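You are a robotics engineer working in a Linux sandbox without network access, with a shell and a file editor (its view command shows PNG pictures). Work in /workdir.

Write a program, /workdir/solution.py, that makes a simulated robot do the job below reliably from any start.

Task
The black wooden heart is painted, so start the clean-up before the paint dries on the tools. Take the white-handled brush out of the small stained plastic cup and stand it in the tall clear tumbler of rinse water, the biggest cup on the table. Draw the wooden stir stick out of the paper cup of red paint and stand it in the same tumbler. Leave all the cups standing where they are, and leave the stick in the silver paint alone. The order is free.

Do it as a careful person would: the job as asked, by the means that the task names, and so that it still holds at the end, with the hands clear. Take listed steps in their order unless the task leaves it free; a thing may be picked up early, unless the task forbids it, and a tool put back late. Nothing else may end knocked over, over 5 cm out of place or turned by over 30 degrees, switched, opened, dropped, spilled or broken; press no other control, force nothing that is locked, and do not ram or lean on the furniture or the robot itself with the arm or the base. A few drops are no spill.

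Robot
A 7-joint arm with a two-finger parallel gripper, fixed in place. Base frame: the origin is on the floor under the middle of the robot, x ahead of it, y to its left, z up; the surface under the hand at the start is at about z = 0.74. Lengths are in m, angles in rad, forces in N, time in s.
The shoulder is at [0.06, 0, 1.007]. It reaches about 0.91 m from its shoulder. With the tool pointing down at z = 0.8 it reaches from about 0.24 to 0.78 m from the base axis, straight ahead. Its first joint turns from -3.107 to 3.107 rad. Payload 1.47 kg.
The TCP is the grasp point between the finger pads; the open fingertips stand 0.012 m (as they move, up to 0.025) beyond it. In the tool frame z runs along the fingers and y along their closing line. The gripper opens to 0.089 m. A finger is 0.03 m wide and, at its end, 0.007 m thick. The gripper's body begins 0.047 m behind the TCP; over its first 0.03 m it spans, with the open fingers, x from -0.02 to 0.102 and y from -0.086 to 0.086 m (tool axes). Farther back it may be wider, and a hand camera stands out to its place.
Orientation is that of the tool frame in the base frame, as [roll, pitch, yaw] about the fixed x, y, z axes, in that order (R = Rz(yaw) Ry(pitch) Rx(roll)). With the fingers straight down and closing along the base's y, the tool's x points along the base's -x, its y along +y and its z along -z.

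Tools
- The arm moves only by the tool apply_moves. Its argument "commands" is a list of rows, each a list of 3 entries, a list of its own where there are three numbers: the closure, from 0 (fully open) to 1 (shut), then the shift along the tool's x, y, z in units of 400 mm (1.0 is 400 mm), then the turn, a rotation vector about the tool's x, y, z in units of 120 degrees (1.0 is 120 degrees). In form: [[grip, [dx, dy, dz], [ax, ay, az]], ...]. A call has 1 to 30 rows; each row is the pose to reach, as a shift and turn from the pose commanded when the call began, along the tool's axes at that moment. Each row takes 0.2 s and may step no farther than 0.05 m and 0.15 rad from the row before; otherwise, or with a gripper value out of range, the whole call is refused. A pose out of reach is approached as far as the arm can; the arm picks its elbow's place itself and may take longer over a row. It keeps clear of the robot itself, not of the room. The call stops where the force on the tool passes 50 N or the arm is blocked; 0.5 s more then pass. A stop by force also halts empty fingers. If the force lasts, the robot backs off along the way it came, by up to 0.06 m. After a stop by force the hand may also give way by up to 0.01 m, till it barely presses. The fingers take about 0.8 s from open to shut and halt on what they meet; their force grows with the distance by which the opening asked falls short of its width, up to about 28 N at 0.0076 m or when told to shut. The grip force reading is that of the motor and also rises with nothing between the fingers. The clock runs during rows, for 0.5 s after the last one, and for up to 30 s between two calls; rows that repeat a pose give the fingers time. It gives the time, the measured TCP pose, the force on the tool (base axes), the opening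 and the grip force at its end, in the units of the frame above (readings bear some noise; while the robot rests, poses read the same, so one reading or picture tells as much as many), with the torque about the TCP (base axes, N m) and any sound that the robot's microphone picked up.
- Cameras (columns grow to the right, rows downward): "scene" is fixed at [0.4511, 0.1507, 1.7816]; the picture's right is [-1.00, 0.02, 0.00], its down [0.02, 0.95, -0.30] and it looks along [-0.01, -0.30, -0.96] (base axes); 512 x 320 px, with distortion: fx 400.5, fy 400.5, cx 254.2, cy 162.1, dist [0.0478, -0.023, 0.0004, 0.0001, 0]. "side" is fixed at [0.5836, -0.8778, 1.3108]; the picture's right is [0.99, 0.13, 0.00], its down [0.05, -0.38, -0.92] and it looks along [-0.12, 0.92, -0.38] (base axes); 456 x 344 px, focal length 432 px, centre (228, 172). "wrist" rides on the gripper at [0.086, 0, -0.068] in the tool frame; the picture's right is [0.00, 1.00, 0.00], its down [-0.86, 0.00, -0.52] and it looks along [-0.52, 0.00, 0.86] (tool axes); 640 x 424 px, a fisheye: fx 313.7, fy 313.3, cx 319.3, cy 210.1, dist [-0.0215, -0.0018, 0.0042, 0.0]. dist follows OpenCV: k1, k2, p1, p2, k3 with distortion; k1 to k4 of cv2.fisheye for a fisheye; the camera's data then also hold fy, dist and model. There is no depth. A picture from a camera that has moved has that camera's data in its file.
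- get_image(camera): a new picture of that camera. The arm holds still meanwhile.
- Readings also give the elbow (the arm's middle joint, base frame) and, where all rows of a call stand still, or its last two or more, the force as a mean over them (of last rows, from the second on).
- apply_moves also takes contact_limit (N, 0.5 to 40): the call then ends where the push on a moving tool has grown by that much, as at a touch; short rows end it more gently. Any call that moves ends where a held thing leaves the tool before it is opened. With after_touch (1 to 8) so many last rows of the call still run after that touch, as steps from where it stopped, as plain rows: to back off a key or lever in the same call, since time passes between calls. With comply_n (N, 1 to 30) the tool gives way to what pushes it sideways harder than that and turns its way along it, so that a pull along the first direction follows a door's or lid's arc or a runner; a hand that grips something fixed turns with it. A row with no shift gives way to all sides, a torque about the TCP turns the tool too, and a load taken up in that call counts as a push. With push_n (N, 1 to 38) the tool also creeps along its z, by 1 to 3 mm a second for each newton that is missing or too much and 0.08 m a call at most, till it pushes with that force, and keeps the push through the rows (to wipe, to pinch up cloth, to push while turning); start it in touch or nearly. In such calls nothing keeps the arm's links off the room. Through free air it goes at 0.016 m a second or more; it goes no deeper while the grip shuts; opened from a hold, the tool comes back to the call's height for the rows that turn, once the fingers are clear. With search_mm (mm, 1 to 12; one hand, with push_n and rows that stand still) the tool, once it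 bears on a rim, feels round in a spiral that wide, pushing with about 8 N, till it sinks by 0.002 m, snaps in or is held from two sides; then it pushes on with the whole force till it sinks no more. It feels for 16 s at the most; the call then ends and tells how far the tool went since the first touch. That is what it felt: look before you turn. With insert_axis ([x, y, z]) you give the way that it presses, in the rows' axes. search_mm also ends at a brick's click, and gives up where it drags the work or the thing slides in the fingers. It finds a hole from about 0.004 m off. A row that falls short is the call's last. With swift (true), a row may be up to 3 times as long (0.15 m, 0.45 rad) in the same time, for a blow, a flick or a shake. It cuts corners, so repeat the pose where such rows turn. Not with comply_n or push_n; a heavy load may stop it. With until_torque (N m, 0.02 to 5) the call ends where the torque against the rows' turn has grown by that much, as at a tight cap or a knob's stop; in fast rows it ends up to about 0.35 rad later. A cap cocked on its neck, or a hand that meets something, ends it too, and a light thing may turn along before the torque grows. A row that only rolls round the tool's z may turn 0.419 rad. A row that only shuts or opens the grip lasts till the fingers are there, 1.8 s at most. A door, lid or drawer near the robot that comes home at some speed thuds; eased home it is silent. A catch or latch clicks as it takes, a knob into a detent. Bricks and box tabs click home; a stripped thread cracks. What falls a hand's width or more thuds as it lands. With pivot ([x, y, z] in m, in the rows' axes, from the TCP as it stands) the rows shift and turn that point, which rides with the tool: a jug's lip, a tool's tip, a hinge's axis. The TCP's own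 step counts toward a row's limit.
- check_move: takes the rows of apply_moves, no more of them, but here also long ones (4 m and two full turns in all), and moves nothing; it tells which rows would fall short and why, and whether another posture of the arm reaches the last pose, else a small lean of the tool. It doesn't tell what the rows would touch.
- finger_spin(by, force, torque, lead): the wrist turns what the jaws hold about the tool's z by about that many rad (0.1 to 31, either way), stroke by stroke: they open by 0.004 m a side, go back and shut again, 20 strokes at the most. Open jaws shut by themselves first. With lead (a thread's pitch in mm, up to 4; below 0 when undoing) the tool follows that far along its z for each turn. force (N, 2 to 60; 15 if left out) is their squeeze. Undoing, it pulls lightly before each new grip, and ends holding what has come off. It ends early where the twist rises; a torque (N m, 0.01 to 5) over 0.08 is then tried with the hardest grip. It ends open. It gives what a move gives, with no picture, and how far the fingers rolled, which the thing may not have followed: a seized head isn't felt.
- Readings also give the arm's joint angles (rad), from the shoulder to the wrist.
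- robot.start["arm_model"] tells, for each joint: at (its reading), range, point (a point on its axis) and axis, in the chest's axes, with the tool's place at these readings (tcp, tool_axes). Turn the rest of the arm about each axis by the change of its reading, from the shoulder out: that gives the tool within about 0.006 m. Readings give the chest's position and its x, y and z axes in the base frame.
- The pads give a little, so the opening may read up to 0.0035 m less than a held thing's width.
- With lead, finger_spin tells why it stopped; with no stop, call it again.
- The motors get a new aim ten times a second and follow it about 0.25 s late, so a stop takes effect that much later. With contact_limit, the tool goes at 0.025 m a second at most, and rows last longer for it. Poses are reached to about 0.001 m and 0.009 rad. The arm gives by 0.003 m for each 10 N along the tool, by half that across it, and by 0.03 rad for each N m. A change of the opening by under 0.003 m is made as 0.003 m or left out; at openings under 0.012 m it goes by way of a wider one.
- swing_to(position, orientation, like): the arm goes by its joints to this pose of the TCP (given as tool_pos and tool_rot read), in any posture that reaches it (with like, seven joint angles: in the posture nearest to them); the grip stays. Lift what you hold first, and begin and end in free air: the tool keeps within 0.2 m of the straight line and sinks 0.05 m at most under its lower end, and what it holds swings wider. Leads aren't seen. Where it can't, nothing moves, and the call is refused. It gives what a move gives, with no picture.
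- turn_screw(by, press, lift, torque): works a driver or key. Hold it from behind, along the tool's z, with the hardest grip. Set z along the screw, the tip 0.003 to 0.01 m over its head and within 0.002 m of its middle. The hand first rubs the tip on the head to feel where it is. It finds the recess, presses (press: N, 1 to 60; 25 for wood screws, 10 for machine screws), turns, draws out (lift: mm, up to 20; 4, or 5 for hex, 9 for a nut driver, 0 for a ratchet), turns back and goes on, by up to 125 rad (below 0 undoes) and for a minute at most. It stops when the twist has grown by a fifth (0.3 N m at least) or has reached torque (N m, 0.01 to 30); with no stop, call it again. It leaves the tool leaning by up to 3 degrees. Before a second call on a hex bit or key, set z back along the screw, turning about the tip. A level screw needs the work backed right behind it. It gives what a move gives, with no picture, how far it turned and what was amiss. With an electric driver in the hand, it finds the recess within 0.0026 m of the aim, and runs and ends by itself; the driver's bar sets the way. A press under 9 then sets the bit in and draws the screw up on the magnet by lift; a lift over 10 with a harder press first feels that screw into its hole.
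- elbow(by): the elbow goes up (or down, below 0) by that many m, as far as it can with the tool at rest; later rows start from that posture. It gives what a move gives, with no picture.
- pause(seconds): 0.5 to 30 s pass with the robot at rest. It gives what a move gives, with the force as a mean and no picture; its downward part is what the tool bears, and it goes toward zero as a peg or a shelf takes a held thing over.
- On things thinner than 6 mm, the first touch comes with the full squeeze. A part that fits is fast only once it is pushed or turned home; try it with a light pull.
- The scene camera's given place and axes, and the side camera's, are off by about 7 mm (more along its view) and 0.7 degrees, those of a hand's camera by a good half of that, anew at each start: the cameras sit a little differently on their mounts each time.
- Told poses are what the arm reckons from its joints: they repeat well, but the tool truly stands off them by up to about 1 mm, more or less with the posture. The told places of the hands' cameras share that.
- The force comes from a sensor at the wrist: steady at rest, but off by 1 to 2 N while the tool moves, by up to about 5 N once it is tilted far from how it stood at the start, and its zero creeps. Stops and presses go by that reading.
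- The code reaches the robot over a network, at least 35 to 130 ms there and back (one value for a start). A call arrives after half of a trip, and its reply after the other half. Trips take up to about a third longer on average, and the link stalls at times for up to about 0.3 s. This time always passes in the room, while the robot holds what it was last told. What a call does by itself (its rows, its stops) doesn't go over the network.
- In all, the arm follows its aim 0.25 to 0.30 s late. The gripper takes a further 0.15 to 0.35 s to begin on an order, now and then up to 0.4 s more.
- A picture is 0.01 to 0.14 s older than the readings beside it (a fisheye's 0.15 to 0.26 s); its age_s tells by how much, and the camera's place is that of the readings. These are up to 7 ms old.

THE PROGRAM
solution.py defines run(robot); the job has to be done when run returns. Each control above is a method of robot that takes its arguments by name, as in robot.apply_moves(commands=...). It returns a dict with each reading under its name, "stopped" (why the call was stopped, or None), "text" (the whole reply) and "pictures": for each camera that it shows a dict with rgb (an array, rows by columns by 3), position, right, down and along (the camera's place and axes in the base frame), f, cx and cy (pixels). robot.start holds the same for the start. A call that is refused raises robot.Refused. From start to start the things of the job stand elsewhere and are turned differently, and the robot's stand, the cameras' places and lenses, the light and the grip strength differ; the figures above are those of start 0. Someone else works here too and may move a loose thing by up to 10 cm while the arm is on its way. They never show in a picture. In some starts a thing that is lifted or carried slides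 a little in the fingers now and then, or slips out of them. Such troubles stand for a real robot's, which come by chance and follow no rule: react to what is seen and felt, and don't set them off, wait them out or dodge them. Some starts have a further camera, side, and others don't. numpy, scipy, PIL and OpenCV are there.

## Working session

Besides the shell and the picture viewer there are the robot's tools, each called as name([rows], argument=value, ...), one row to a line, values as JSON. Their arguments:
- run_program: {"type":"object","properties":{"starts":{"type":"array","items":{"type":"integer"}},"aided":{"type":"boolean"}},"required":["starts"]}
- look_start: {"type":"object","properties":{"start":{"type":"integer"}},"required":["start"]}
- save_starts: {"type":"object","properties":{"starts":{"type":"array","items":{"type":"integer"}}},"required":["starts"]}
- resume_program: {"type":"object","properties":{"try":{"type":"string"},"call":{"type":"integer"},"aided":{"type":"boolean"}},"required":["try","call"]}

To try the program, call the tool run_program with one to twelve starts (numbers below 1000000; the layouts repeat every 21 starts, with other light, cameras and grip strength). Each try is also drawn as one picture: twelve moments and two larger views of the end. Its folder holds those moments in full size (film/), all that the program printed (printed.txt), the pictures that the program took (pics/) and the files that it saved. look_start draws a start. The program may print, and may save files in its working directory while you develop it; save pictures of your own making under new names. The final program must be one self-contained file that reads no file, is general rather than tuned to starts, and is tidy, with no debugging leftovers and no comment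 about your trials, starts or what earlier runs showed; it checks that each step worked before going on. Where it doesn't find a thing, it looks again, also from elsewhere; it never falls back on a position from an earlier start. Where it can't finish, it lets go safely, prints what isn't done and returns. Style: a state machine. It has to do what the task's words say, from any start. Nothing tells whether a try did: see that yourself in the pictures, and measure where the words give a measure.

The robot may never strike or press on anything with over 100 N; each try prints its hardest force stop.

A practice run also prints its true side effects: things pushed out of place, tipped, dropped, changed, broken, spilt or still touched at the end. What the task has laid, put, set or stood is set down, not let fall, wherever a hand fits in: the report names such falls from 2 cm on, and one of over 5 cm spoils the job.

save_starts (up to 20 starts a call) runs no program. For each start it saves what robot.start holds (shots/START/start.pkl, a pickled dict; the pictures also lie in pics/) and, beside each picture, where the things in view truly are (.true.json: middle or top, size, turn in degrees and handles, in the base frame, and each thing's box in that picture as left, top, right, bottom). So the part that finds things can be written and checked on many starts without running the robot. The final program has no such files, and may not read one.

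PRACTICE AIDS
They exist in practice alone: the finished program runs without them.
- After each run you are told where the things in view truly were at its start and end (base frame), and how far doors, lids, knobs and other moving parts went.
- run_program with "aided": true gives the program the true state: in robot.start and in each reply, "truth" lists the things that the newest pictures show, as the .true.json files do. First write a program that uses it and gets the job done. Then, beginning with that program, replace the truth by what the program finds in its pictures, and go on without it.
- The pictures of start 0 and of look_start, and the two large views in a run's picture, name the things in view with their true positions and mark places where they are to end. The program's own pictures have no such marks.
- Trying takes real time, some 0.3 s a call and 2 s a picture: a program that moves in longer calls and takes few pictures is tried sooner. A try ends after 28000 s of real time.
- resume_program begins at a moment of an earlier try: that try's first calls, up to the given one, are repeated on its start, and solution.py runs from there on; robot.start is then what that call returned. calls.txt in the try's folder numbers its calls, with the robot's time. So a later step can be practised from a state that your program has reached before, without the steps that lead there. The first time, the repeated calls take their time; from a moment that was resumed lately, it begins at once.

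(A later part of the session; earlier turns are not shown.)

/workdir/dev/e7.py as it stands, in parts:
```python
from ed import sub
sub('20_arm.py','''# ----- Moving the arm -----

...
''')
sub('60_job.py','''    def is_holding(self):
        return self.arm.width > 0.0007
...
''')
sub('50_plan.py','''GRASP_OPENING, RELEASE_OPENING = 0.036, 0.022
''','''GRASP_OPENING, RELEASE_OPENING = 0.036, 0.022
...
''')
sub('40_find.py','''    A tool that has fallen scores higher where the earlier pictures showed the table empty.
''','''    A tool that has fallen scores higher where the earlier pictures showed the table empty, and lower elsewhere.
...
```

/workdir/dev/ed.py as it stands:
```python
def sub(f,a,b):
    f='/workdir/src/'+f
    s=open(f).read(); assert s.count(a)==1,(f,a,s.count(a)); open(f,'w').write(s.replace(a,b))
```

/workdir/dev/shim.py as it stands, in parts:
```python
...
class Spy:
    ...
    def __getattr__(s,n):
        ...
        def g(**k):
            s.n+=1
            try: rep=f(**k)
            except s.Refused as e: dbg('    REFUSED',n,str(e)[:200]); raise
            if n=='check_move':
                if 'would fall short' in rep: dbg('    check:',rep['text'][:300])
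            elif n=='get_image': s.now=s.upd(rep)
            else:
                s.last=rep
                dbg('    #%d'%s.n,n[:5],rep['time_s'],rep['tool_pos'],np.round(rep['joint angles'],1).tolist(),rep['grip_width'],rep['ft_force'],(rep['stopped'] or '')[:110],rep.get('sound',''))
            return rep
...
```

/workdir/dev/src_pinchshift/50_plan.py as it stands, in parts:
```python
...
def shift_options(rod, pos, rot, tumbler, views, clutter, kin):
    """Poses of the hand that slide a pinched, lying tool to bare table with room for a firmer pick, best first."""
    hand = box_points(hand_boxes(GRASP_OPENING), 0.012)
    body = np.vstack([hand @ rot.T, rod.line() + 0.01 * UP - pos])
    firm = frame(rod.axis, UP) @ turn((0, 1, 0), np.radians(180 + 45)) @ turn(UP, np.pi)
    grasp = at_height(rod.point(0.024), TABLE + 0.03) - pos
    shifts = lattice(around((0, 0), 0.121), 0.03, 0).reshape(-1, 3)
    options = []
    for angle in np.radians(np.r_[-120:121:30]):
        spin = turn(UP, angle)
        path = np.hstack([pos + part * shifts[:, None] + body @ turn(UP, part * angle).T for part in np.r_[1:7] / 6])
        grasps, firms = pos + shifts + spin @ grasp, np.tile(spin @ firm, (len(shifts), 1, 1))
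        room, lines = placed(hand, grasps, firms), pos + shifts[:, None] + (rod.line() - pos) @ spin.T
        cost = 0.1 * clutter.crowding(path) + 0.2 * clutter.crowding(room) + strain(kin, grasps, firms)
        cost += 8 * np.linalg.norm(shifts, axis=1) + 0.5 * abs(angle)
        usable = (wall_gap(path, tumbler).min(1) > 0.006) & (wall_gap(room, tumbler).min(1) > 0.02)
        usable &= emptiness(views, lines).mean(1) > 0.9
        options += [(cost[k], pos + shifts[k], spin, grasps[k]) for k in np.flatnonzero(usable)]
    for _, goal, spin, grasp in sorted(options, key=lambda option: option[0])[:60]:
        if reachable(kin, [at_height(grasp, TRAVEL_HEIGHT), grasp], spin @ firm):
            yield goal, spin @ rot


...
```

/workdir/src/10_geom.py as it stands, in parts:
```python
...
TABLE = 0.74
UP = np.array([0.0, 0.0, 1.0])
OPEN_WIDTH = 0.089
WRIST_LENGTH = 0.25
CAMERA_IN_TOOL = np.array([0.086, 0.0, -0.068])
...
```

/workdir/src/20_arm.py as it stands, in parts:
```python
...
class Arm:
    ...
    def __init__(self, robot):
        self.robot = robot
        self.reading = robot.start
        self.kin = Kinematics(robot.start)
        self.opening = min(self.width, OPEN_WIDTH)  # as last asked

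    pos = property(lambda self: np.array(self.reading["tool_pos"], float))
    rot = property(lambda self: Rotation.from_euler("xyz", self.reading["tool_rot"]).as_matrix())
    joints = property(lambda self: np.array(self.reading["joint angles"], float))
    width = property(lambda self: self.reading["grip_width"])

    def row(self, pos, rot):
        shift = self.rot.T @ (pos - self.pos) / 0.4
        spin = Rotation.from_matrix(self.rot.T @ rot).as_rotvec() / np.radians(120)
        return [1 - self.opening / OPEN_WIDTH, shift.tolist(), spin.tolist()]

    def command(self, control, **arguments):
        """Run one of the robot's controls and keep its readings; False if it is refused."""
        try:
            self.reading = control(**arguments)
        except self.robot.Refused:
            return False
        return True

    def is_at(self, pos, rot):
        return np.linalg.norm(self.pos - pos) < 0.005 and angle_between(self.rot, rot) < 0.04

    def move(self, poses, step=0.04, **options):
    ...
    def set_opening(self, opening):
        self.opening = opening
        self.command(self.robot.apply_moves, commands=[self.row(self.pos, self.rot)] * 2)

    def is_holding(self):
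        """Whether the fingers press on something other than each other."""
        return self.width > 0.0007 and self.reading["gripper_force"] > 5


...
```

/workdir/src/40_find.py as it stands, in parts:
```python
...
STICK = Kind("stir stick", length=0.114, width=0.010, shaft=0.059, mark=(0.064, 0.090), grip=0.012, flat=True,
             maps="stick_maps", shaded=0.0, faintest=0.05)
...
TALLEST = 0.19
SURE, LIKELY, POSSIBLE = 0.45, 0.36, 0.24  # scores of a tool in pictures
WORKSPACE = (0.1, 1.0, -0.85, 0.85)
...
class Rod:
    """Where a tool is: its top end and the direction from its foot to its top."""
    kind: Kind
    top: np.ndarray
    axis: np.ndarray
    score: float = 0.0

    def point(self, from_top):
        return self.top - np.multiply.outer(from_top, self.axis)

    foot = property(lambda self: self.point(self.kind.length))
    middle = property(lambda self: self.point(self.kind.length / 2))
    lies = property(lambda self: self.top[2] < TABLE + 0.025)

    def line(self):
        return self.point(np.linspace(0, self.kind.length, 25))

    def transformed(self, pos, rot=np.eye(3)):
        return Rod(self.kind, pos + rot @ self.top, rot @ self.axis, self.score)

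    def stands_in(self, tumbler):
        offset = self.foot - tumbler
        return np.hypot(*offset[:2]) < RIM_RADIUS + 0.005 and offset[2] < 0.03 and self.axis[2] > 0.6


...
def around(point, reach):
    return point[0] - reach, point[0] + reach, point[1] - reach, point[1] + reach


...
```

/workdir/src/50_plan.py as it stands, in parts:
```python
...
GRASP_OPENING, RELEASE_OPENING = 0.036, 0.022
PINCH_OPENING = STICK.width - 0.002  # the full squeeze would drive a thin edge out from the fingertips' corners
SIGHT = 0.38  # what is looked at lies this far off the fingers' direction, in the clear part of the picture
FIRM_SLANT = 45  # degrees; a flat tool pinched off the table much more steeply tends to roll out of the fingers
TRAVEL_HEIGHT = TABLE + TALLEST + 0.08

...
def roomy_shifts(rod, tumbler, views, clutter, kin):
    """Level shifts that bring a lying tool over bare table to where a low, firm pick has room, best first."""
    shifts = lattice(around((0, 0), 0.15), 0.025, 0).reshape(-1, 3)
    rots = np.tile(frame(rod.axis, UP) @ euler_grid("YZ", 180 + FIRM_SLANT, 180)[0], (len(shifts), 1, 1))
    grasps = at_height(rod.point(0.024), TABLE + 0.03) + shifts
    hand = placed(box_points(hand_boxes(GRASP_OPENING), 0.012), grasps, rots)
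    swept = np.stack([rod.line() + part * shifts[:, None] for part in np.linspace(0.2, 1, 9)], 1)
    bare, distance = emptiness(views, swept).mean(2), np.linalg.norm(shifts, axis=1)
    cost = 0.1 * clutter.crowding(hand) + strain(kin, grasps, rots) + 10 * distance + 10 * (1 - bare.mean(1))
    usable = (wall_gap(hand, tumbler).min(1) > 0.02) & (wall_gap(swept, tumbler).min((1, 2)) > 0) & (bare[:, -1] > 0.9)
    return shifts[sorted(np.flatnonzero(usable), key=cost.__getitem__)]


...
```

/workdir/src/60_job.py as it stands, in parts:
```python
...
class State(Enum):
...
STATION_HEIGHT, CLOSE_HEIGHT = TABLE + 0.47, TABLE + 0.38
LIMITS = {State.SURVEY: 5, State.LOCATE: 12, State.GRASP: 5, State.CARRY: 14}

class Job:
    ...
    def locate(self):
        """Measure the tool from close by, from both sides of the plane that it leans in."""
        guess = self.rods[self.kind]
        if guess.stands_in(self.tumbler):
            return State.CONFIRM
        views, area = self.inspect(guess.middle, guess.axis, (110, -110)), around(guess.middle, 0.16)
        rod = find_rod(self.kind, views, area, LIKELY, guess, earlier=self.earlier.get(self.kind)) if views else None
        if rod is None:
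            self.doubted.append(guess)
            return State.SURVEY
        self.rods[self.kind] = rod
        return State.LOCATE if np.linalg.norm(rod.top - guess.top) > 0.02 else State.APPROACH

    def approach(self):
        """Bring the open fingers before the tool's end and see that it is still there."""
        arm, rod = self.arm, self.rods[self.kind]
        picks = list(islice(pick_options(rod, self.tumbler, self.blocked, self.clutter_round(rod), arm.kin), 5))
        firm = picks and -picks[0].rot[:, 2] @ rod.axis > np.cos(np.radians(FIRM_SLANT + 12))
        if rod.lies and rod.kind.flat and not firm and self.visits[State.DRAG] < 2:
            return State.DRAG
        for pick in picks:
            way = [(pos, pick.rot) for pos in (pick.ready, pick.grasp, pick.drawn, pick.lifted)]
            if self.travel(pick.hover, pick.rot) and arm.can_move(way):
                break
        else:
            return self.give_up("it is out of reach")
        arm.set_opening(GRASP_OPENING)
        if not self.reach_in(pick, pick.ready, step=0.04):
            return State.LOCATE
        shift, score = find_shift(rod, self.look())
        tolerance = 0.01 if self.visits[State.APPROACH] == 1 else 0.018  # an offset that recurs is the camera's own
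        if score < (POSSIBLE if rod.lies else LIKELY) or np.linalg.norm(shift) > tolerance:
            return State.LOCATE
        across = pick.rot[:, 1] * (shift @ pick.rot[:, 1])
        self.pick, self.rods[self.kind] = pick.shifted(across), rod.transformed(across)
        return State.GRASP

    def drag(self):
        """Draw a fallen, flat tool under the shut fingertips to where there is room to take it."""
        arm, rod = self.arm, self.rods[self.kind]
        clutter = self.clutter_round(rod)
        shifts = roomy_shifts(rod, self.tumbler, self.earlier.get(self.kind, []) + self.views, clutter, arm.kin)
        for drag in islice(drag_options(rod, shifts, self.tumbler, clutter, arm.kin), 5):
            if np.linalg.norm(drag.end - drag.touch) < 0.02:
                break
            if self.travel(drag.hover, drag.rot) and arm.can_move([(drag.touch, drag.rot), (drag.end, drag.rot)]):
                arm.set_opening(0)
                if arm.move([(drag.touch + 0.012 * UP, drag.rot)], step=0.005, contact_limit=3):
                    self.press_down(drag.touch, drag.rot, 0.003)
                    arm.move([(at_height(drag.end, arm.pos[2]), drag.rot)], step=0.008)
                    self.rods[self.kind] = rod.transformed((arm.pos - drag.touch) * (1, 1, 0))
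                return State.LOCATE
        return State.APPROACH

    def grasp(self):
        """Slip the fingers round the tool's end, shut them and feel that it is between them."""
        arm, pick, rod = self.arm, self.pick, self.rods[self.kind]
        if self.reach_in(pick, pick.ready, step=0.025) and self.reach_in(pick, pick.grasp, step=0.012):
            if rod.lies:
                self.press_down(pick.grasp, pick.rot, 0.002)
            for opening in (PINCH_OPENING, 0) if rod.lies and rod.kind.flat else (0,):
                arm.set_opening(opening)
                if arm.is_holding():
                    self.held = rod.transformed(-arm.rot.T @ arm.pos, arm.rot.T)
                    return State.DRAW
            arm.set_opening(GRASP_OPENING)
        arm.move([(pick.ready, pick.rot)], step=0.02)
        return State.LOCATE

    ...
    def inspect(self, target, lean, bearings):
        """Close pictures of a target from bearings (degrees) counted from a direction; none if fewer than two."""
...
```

View /workdir/v/a162.png

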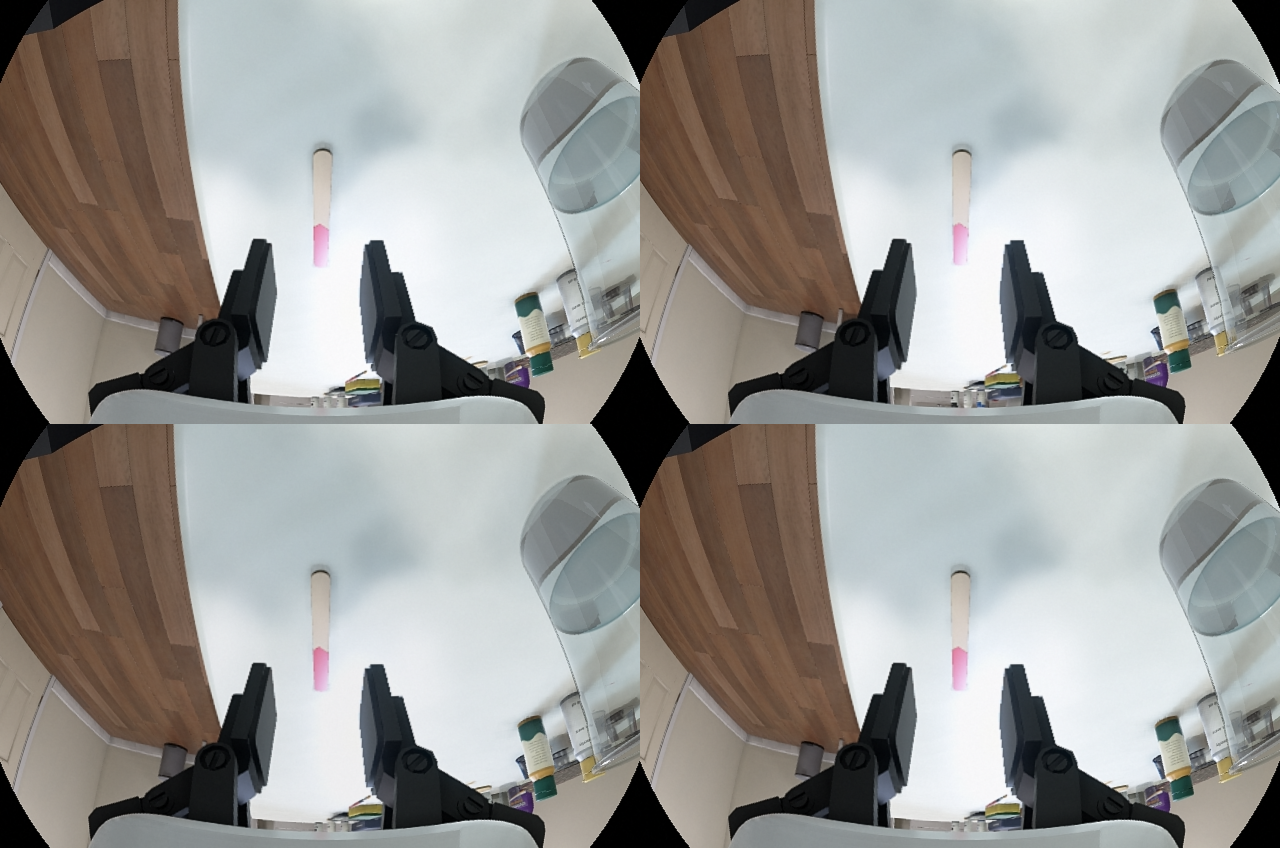

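```bash
cd /workdir && cp -r src dev/src_v5a && cd dev && python3 - <<'E'
from ed import sub
# arm
sub('20_arm.py','''        self.opening = min(self.width, OPEN_WIDTH)  # as last asked
''','''        self.opening = min(self.width, OPEN_WIDTH)  # as last asked
        self.holding = False
''')
sub('20_arm.py','''    width = property(lambda self: self.reading["grip_width"])
''','''    width = property(lambda self: self.reading["grip_width"])
    squeeze = property(lambda self: self.reading["gripper_force"])
''')
sub('20_arm.py','''        except self.robot.Refused:
            return False
        return True

    def is_at''','''        except self.robot.Refused:
            return False
        if self.width < SHUT_WIDTH or "left the tool" in (self.reading["stopped"] or ""):
            self.holding = False
        return True

    def is_at''')
sub('20_arm.py','''    def is_holding(self):
        """Whether the fingers press on something other than each other."""
        return self.width > 0.0007 and self.reading["gripper_force"] > 5
''','''    def grip(self):
        """Shut the fingers; True if something is between them."""
        self.set_opening(0)
        self.holding = self.width > SHUT_WIDTH
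        return self.holding

    def pinch(self, width):
        """Close on thin edges by feel, too lightly to squeeze them out of the fingertips; True if they are felt."""
        opening = width - 0.001
        for _ in range(6):
            self.set_opening(opening + 0.006)
            self.set_opening(opening)
            self.holding = 1.2 < self.squeeze < 4.5
            if self.holding:
                break
            opening += 0.0002 * np.sign(self.squeeze - 3)
        return self.holding
''')
sub('10_geom.py','OPEN_WIDTH = 0.089\n','OPEN_WIDTH, SHUT_WIDTH = 0.089, 0.0007\n')
sub('40_find.py','SURE, LIKELY, POSSIBLE = 0.45, 0.36, 0.24','SURE, LIKELY, POSSIBLE, FAINT = 0.45, 0.36, 0.24, 0.1')
sub('50_plan.py','''PINCH_OPENING = STICK.width - 0.002  # the full squeeze would drive a thin edge out from the fingertips' corners
''','')
sub('50_plan.py','''FIRM_SLANT = 45  # degrees; a flat tool pinched off the table much more steeply tends to roll out of the fingers
''','')
sub('50_plan.py','to where a low, firm pick has room','to where a slanted pick has room')
sub('50_plan.py','180 + FIRM_SLANT','180 + 45')
sub('60_job.py','''        firm = picks and -picks[0].rot[:, 2] @ rod.axis > np.cos(np.radians(FIRM_SLANT + 12))
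        if rod.lies and rod.kind.flat and not firm and self.visits[State.DRAG] < 2:
''','''        if rod.lies_flat and (self.blocked or not picks) and self.visits[State.DRAG] < 2:
''')
sub('40_find.py','''    lies = property(lambda self: self.top[2] < TABLE + 0.025)
''','''    lies = property(lambda self: self.top[2] < TABLE + 0.025)
    lies_flat = property(lambda self: self.lies and self.kind.flat)
''')
sub('60_job.py','(POSSIBLE if rod.lies else LIKELY)','(FAINT if rod.lies else LIKELY)')
sub('60_job.py','''                    self.rods[self.kind] = rod.transformed((arm.pos - drag.touch) * (1, 1, 0))
''','''                    self.rods[self.kind], self.blocked = rod.transformed((arm.pos - drag.touch) * (1, 1, 0)), []
''')
sub('60_job.py','''            for opening in (PINCH_OPENING, 0) if rod.lies and rod.kind.flat else (0,):
                arm.set_opening(opening)
                if arm.is_holding():
                    self.held = rod.transformed(-arm.rot.T @ arm.pos, arm.rot.T)
                    return State.DRAW
''','''            if (rod.lies_flat and arm.pinch(rod.kind.width)) or arm.grip():
                self.held = rod.transformed(-arm.rot.T @ arm.pos, arm.rot.T)
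                return State.DRAW
''')
sub('60_job.py','''        views, area = self.inspect(guess.middle, guess.axis, (110, -110)), around(guess.middle, 0.16)
''','''        bearings = (45, 135, -135, -45) if guess.lies else (110, -110)
        views, area = self.inspect(guess.middle, guess.axis, bearings), around(guess.middle, 0.16)
''')
sub('60_job.py','State.SURVEY: 5, State.LOCATE: 12, State.GRASP: 5, State.CARRY: 14','State.SURVEY: 7, State.LOCATE: 14, State.GRASP: 7, State.CARRY: 14')
E
cd .. && sed -i 's/arm\.is_holding()/arm.holding/g' src/60_job.py && grep -n "is_holding\|FIRM_\|PINCH_" src/*.py; python3 dev/build.py shim slip4; awk 'length>119' src/*.py; grep -h "left the tool" runs/04*/dbg.txt | sed 's/.*\] //' | cut -c1-100 | sed 's/row [0-9]*/row N/' | sort | uniq -c; sed -i "s/rep\['grip_width'\],rep\['ft_force'\]/rep['grip_width'],'gf',rep['gripper_force'],rep['ft_force']/" dev/shim.py; python3 dev/build.py shim slip4
```

```text
     31 stopped in row N: the held thing left the tool; the commanded pose is now the measured one 
```

run_program(starts=[152,156,162,163,159,164], aided=true)

```text
start 152: the program ran to its end; ended at 186 s after 103 calls; force stops 0; side effects: none; picture: runs/051_start152/film.png
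truly, at the start (base frame, m): art brush middle [0.872, -0.067, 0.814], turned 179.0 degrees; rinse cup middle [0.383, -0.243, 0.795], turned 125.0 degrees; red stir stick middle [0.627, -0.154, 0.791], turned -20.0 degrees; pearl paint flip lid middle [0.607, -0.298, 0.836], turned to -0.0 degrees (shut 0.0, open 150.0); pearl paint cap middle [0.607, -0.298, 0.824], turned -5.0 degrees; gold paint flip lid middle [0.582, -0.354, 0.836], turned to -0.0 degrees (shut 0.0, open 150.0); gold paint cap middle [0.582, -0.354, 0.824], turned -1.0 degrees; red paint tube middle [0.673, -0.04, 0.83], turned 173.0 degrees; red paint cup middle [0.635, -0.139, 0.768], turned -6.0 degrees; pearl paint bottle middle [0.607, -0.298, 0.784], turned -5.0 degrees; gold paint bottle middle [0.582, -0.354, 0.784], turned -1.0 degrees
truly, at the end (base frame, m): art brush middle [0.872, -0.067, 0.814], turned 179.0 degrees; rinse cup middle [0.383, -0.243, 0.795], turned 125.0 degrees; red stir stick middle [0.381, -0.245, 0.79], turned 155.0 degrees; gold paint flip lid middle [0.582, -0.354, 0.836], turned to -0.0 degrees (shut 0.0, open 150.0); gold paint cap middle [0.582, -0.354, 0.824], turned -1.0 degrees; pearl paint flip lid middle [0.607, -0.298, 0.836], turned to -0.0 degrees (shut 0.0, open 150.0); pearl paint cap middle [0.607, -0.298, 0.824], turned -5.0 degrees; gold paint bottle middle [0.582, -0.354, 0.784], turned -1.0 degrees; pearl paint bottle middle [0.607, -0.298, 0.784], turned -5.0 degrees; red paint cup middle [0.635, -0.138, 0.768], turned -5.0 degrees; gold paint cup middle [0.697, -0.158, 0.768], turned -10.0 degrees; red paint tube middle [0.673, -0.04, 0.83], turned 173.0 degrees
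truly, parts that move: pearl paint flip lid turns from 0 (shut) to 150 (open) degrees: -0 at the start, -0 to -0 on the way, -0 at the end; gold paint flip lid turns from 0 (shut) to 150 (open) degrees: -0 at the start, -0 to -0 on the way, -0 at the end
The stir stick slipped out of the fingers; looking for it.
The stir stick stands in the tumbler.
NOT DONE: the brush is not seen standing in the tumbler.

start 156: the program ran to its end; ended at 155 s after 88 calls; force stops 0; side effects: none; picture: runs/051_start156/film.png
truly, at the start (base frame, m): art brush middle [0.822, -0.017, 0.814], turned 179.0 degrees; rinse cup middle [0.266, -0.061, 0.795], turned 17.0 degrees; red stir stick middle [0.577, -0.104, 0.791], turned -20.0 degrees; gold paint flip lid middle [0.532, -0.304, 0.836], turned to -0.0 degrees (shut 0.0, open 150.0); gold paint cap middle [0.532, -0.304, 0.824], turned -1.0 degrees; pearl paint flip lid middle [0.557, -0.248, 0.836], turned to -0.0 degrees (shut 0.0, open 150.0); pearl paint cap middle [0.557, -0.248, 0.824], turned -5.0 degrees; gold paint bottle middle [0.532, -0.304, 0.784], turned -1.0 degrees; pearl paint bottle middle [0.557, -0.248, 0.784], turned -5.0 degrees
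truly, at the end (base frame, m): art brush middle [0.822, -0.017, 0.814], turned 179.0 degrees; rinse cup middle [0.266, -0.061, 0.795], turned 17.0 degrees; red stir stick middle [0.251, -0.061, 0.797], turned 101.0 degrees; pearl paint flip lid middle [0.557, -0.248, 0.836], turned to -0.0 degrees (shut 0.0, open 150.0); red paint tube middle [0.623, 0.01, 0.83], turned 173.0 degrees; red paint cup middle [0.585, -0.089, 0.768], turned -6.0 degrees; pearl paint cap middle [0.557, -0.248, 0.824], turned -5.0 degrees
truly, parts that move: gold paint flip lid turns from 0 (shut) to 150 (open) degrees: -0 at the start, -0 to -0 on the way, -0 at the end; pearl paint flip lid turns from 0 (shut) to 150 (open) degrees: -0 at the start, -0 to -0 on the way, -0 at the end
The stir stick slipped out of the fingers; looking for it.
The stir stick stands in the tumbler.
NOT DONE: the brush is not seen standing in the tumbler.

start 162: the program ran to its end; ended at 151 s after 87 calls; force stops 0; side effects: none; picture: runs/051_start162/film.png
truly, at the start (base frame, m): art brush middle [0.872, -0.067, 0.814], turned 179.0 degrees; rinse cup middle [0.424, -0.132, 0.795], turned 4.0 degrees; red stir stick middle [0.627, -0.154, 0.791], turned -20.0 degrees; red paint tube middle [0.673, -0.04, 0.83], turned 173.0 degrees
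truly, at the end (base frame, m): art brush middle [0.872, -0.067, 0.814], turned 179.0 degrees; rinse cup middle [0.424, -0.132, 0.795], turned 4.0 degrees; red stir stick middle [0.423, -0.135, 0.79], turned -30.0 degrees; red paint tube middle [0.673, -0.04, 0.83], turned 173.0 degrees; pearl paint flip lid middle [0.607, -0.298, 0.836], turned to -0.0 degrees (shut 0.0, open 150.0); red paint cup middle [0.638, -0.139, 0.768], turned -8.0 degrees; pearl paint cap middle [0.607, -0.298, 0.824], turned -5.0 degrees; gold paint flip lid middle [0.582, -0.354, 0.836], turned to -0.0 degrees (shut 0.0, open 150.0); gold paint cap middle [0.582, -0.354, 0.824], turned -1.0 degrees; pearl paint bottle middle [0.607, -0.298, 0.784], turned -5.0 degrees; tube cap middle [0.673, -0.04, 0.751], turned 173.0 degrees; texture paste tube middle [0.73, -0.011, 0.837], turned 169.0 degrees; gold paint bottle middle [0.582, -0.354, 0.784], turned -1.0 degrees; gold paint cup middle [0.697, -0.158, 0.768], turned -10.0 degrees
truly, parts that move: pearl paint flip lid turns from 0 (shut) to 150 (open) degrees: -0 at the start, -0 to -0 on the way, -0 at the end; gold paint flip lid turns from 0 (shut) to 150 (open) degrees: -0 at the start, -0 to -0 on the way, -0 at the end
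The stir stick slipped out of the fingers; looking for it.
The stir stick stands in the tumbler.
NOT DONE: the brush is not seen standing in the tumbler.

start 163: the program ran to its end; ended at 229 s after 120 calls; force stops 0; side effects: red stick was dropped, not set down; picture: runs/051_start163/film.png
truly, at the start (base frame, m): art brush middle [0.822, -0.117, 0.814], turned 179.0 degrees; rinse cup middle [0.321, -0.151, 0.795], turned -2.0 degrees; red stir stick middle [0.577, -0.204, 0.791], turned -20.0 degrees; red paint tube middle [0.623, -0.09, 0.83], turned 173.0 degrees; red paint cup middle [0.585, -0.189, 0.768], turned -6.0 degrees; texture paste tube middle [0.68, -0.061, 0.837], turned 169.0 degrees; pearl paint flip lid middle [0.557, -0.348, 0.836], turned to -0.0 degrees (shut 0.0, open 150.0); tube cap middle [0.623, -0.09, 0.751], turned 173.0 degrees; pearl paint cap middle [0.557, -0.348, 0.824], turned -5.0 degrees
truly, at the end (base frame, m): art brush middle [0.822, -0.117, 0.814], turned 179.0 degrees; rinse cup middle [0.321, -0.151, 0.795], turned -2.0 degrees; red stir stick middle [0.306, -0.152, 0.796], turned -88.0 degrees; pearl paint flip lid middle [0.557, -0.348, 0.836], turned to -0.0 degrees (shut 0.0, open 150.0); pearl paint cap middle [0.557, -0.348, 0.824], turned -5.0 degrees; red paint tube middle [0.623, -0.09, 0.83], turned 173.0 degrees; red paint cup middle [0.585, -0.189, 0.768], turned -6.0 degrees; gold paint flip lid middle [0.532, -0.404, 0.836], turned to -0.0 degrees (shut 0.0, open 150.0); gold paint cap middle [0.532, -0.404, 0.824], turned -1.0 degrees; pearl paint bottle middle [0.557, -0.348, 0.784], turned -5.0 degrees
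truly, parts that move: pearl paint flip lid turns from 0 (shut) to 150 (open) degrees: -0 at the start, -0 to -0 on the way, -0 at the end; gold paint flip lid turns from 0 (shut) to 150 (open) degrees: -0 at the start, -0 to -0 on the way, -0 at the end
The stir stick slipped out of the fingers; looking for it.
The stir stick slipped out of the fingers; looking for it.
The stir stick stands in the tumbler.
NOT DONE: the brush is not seen standing in the tumbler.

start 159: the program ran to its end; ended at 154 s after 85 calls; force stops 0; side effects: red stick was dropped, not set down; picture: runs/051_start159/film.png
truly, at the start (base frame, m): art brush middle [0.822, -0.017, 0.814], turned 179.0 degrees; rinse cup middle [0.354, -0.1, 0.795], turned 53.0 degrees; red stir stick middle [0.577, -0.104, 0.791], turned -20.0 degrees; gold paint flip lid middle [0.532, -0.304, 0.836], turned to -0.0 degrees (shut 0.0, open 150.0); gold paint cap middle [0.532, -0.304, 0.824], turned -1.0 degrees; pearl paint flip lid middle [0.557, -0.248, 0.836], turned to -0.0 degrees (shut 0.0, open 150.0); pearl paint cap middle [0.557, -0.248, 0.824], turned -5.0 degrees; gold paint bottle middle [0.532, -0.304, 0.784], turned -1.0 degrees; pearl paint bottle middle [0.557, -0.248, 0.784], turned -5.0 degrees
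truly, at the end (base frame, m): art brush middle [0.822, -0.017, 0.814], turned 179.0 degrees; rinse cup middle [0.354, -0.1, 0.795], turned 53.0 degrees; red stir stick middle [0.356, -0.102, 0.79], turned -133.0 degrees; pearl paint flip lid middle [0.557, -0.248, 0.836], turned to -0.0 degrees (shut 0.0, open 150.0); pearl paint cap middle [0.557, -0.248, 0.824], turned -5.0 degrees; gold paint flip lid middle [0.532, -0.304, 0.836], turned to -0.0 degrees (shut 0.0, open 150.0); gold paint cap middle [0.532, -0.304, 0.824], turned -1.0 degrees; pearl paint bottle middle [0.557, -0.248, 0.784], turned -5.0 degrees; gold paint bottle middle [0.532, -0.304, 0.784], turned -1.0 degrees; red paint cup middle [0.586, -0.089, 0.768], turned -7.0 degrees; red paint tube middle [0.623, 0.01, 0.83], turned 173.0 degrees; gold paint cup middle [0.647, -0.108, 0.768], turned -10.0 degrees; tube cap middle [0.623, 0.01, 0.751], turned 173.0 degrees; texture paste tube middle [0.68, 0.039, 0.837], turned 169.0 degrees
truly, parts that move: gold paint flip lid turns from 0 (shut) to 150 (open) degrees: -0 at the start, -0 to -0 on the way, -0 at the end; pearl paint flip lid turns from 0 (shut) to 150 (open) degrees: -0 at the start, -0 to -0 on the way, -0 at the end
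The stir stick slipped out of the fingers; looking for it.
The stir stick stands in the tumbler.
NOT DONE: the brush is not seen standing in the tumbler.

start 164: the program ran to its end; ended at 149 s after 83 calls; force stops 0; side effects: none; picture: runs/051_start164/film.png
truly, at the start (base frame, m): art brush middle [0.822, -0.117, 0.814], turned 179.0 degrees; rinse cup middle [0.408, -0.625, 0.795], turned -163.0 degrees; red stir stick middle [0.577, -0.204, 0.791], turned -20.0 degrees; gold paint flip lid middle [0.532, -0.404, 0.836], turned to -0.0 degrees (shut 0.0, open 150.0); gold paint cap middle [0.532, -0.404, 0.824], turned -1.0 degrees; pearl paint flip lid middle [0.557, -0.348, 0.836], turned to -0.0 degrees (shut 0.0, open 150.0); pearl paint cap middle [0.557, -0.348, 0.824], turned -5.0 degrees; gold paint bottle middle [0.532, -0.404, 0.784], turned -1.0 degrees
truly, at the end (base frame, m): art brush middle [0.822, -0.117, 0.814], turned 179.0 degrees; rinse cup middle [0.408, -0.625, 0.795], turned -163.0 degrees; red stir stick middle [0.407, -0.628, 0.79], turned 1.0 degrees; gold paint flip lid middle [0.532, -0.404, 0.836], turned to -0.0 degrees (shut 0.0, open 150.0); gold paint cap middle [0.532, -0.404, 0.824], turned -1.0 degrees; gold paint bottle middle [0.532, -0.404, 0.784], turned -1.0 degrees; pearl paint flip lid middle [0.557, -0.348, 0.836], turned to -0.0 degrees (shut 0.0, open 150.0); pearl paint cap middle [0.557, -0.348, 0.824], turned -5.0 degrees; pearl paint bottle middle [0.557, -0.348, 0.784], turned -5.0 degrees; portion cup middle [0.691, -0.549, 0.766], turned 157.0 degrees; craft brush middle [0.448, -0.878, 0.744], turned 180.0 degrees; portion cup middle [0.694, -0.421, 0.766],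 turned 161.0 degrees; painted heart middle [0.747, -0.507, 0.795], turned -90.0 degrees
truly, parts that move: gold paint flip lid turns from 0 (shut) to 150 (open) degrees: -0 at the start, -0 to -0 on the way, -0 at the end; pearl paint flip lid turns from 0 (shut) to 150 (open) degrees: -0 at the start, -0 to -0 on the way, -0 at the end
The stir stick slipped out of the fingers; looking for it.
The stir stick stands in the tumbler.
NOT DONE: the brush is not seen standing in the tumbler.
```

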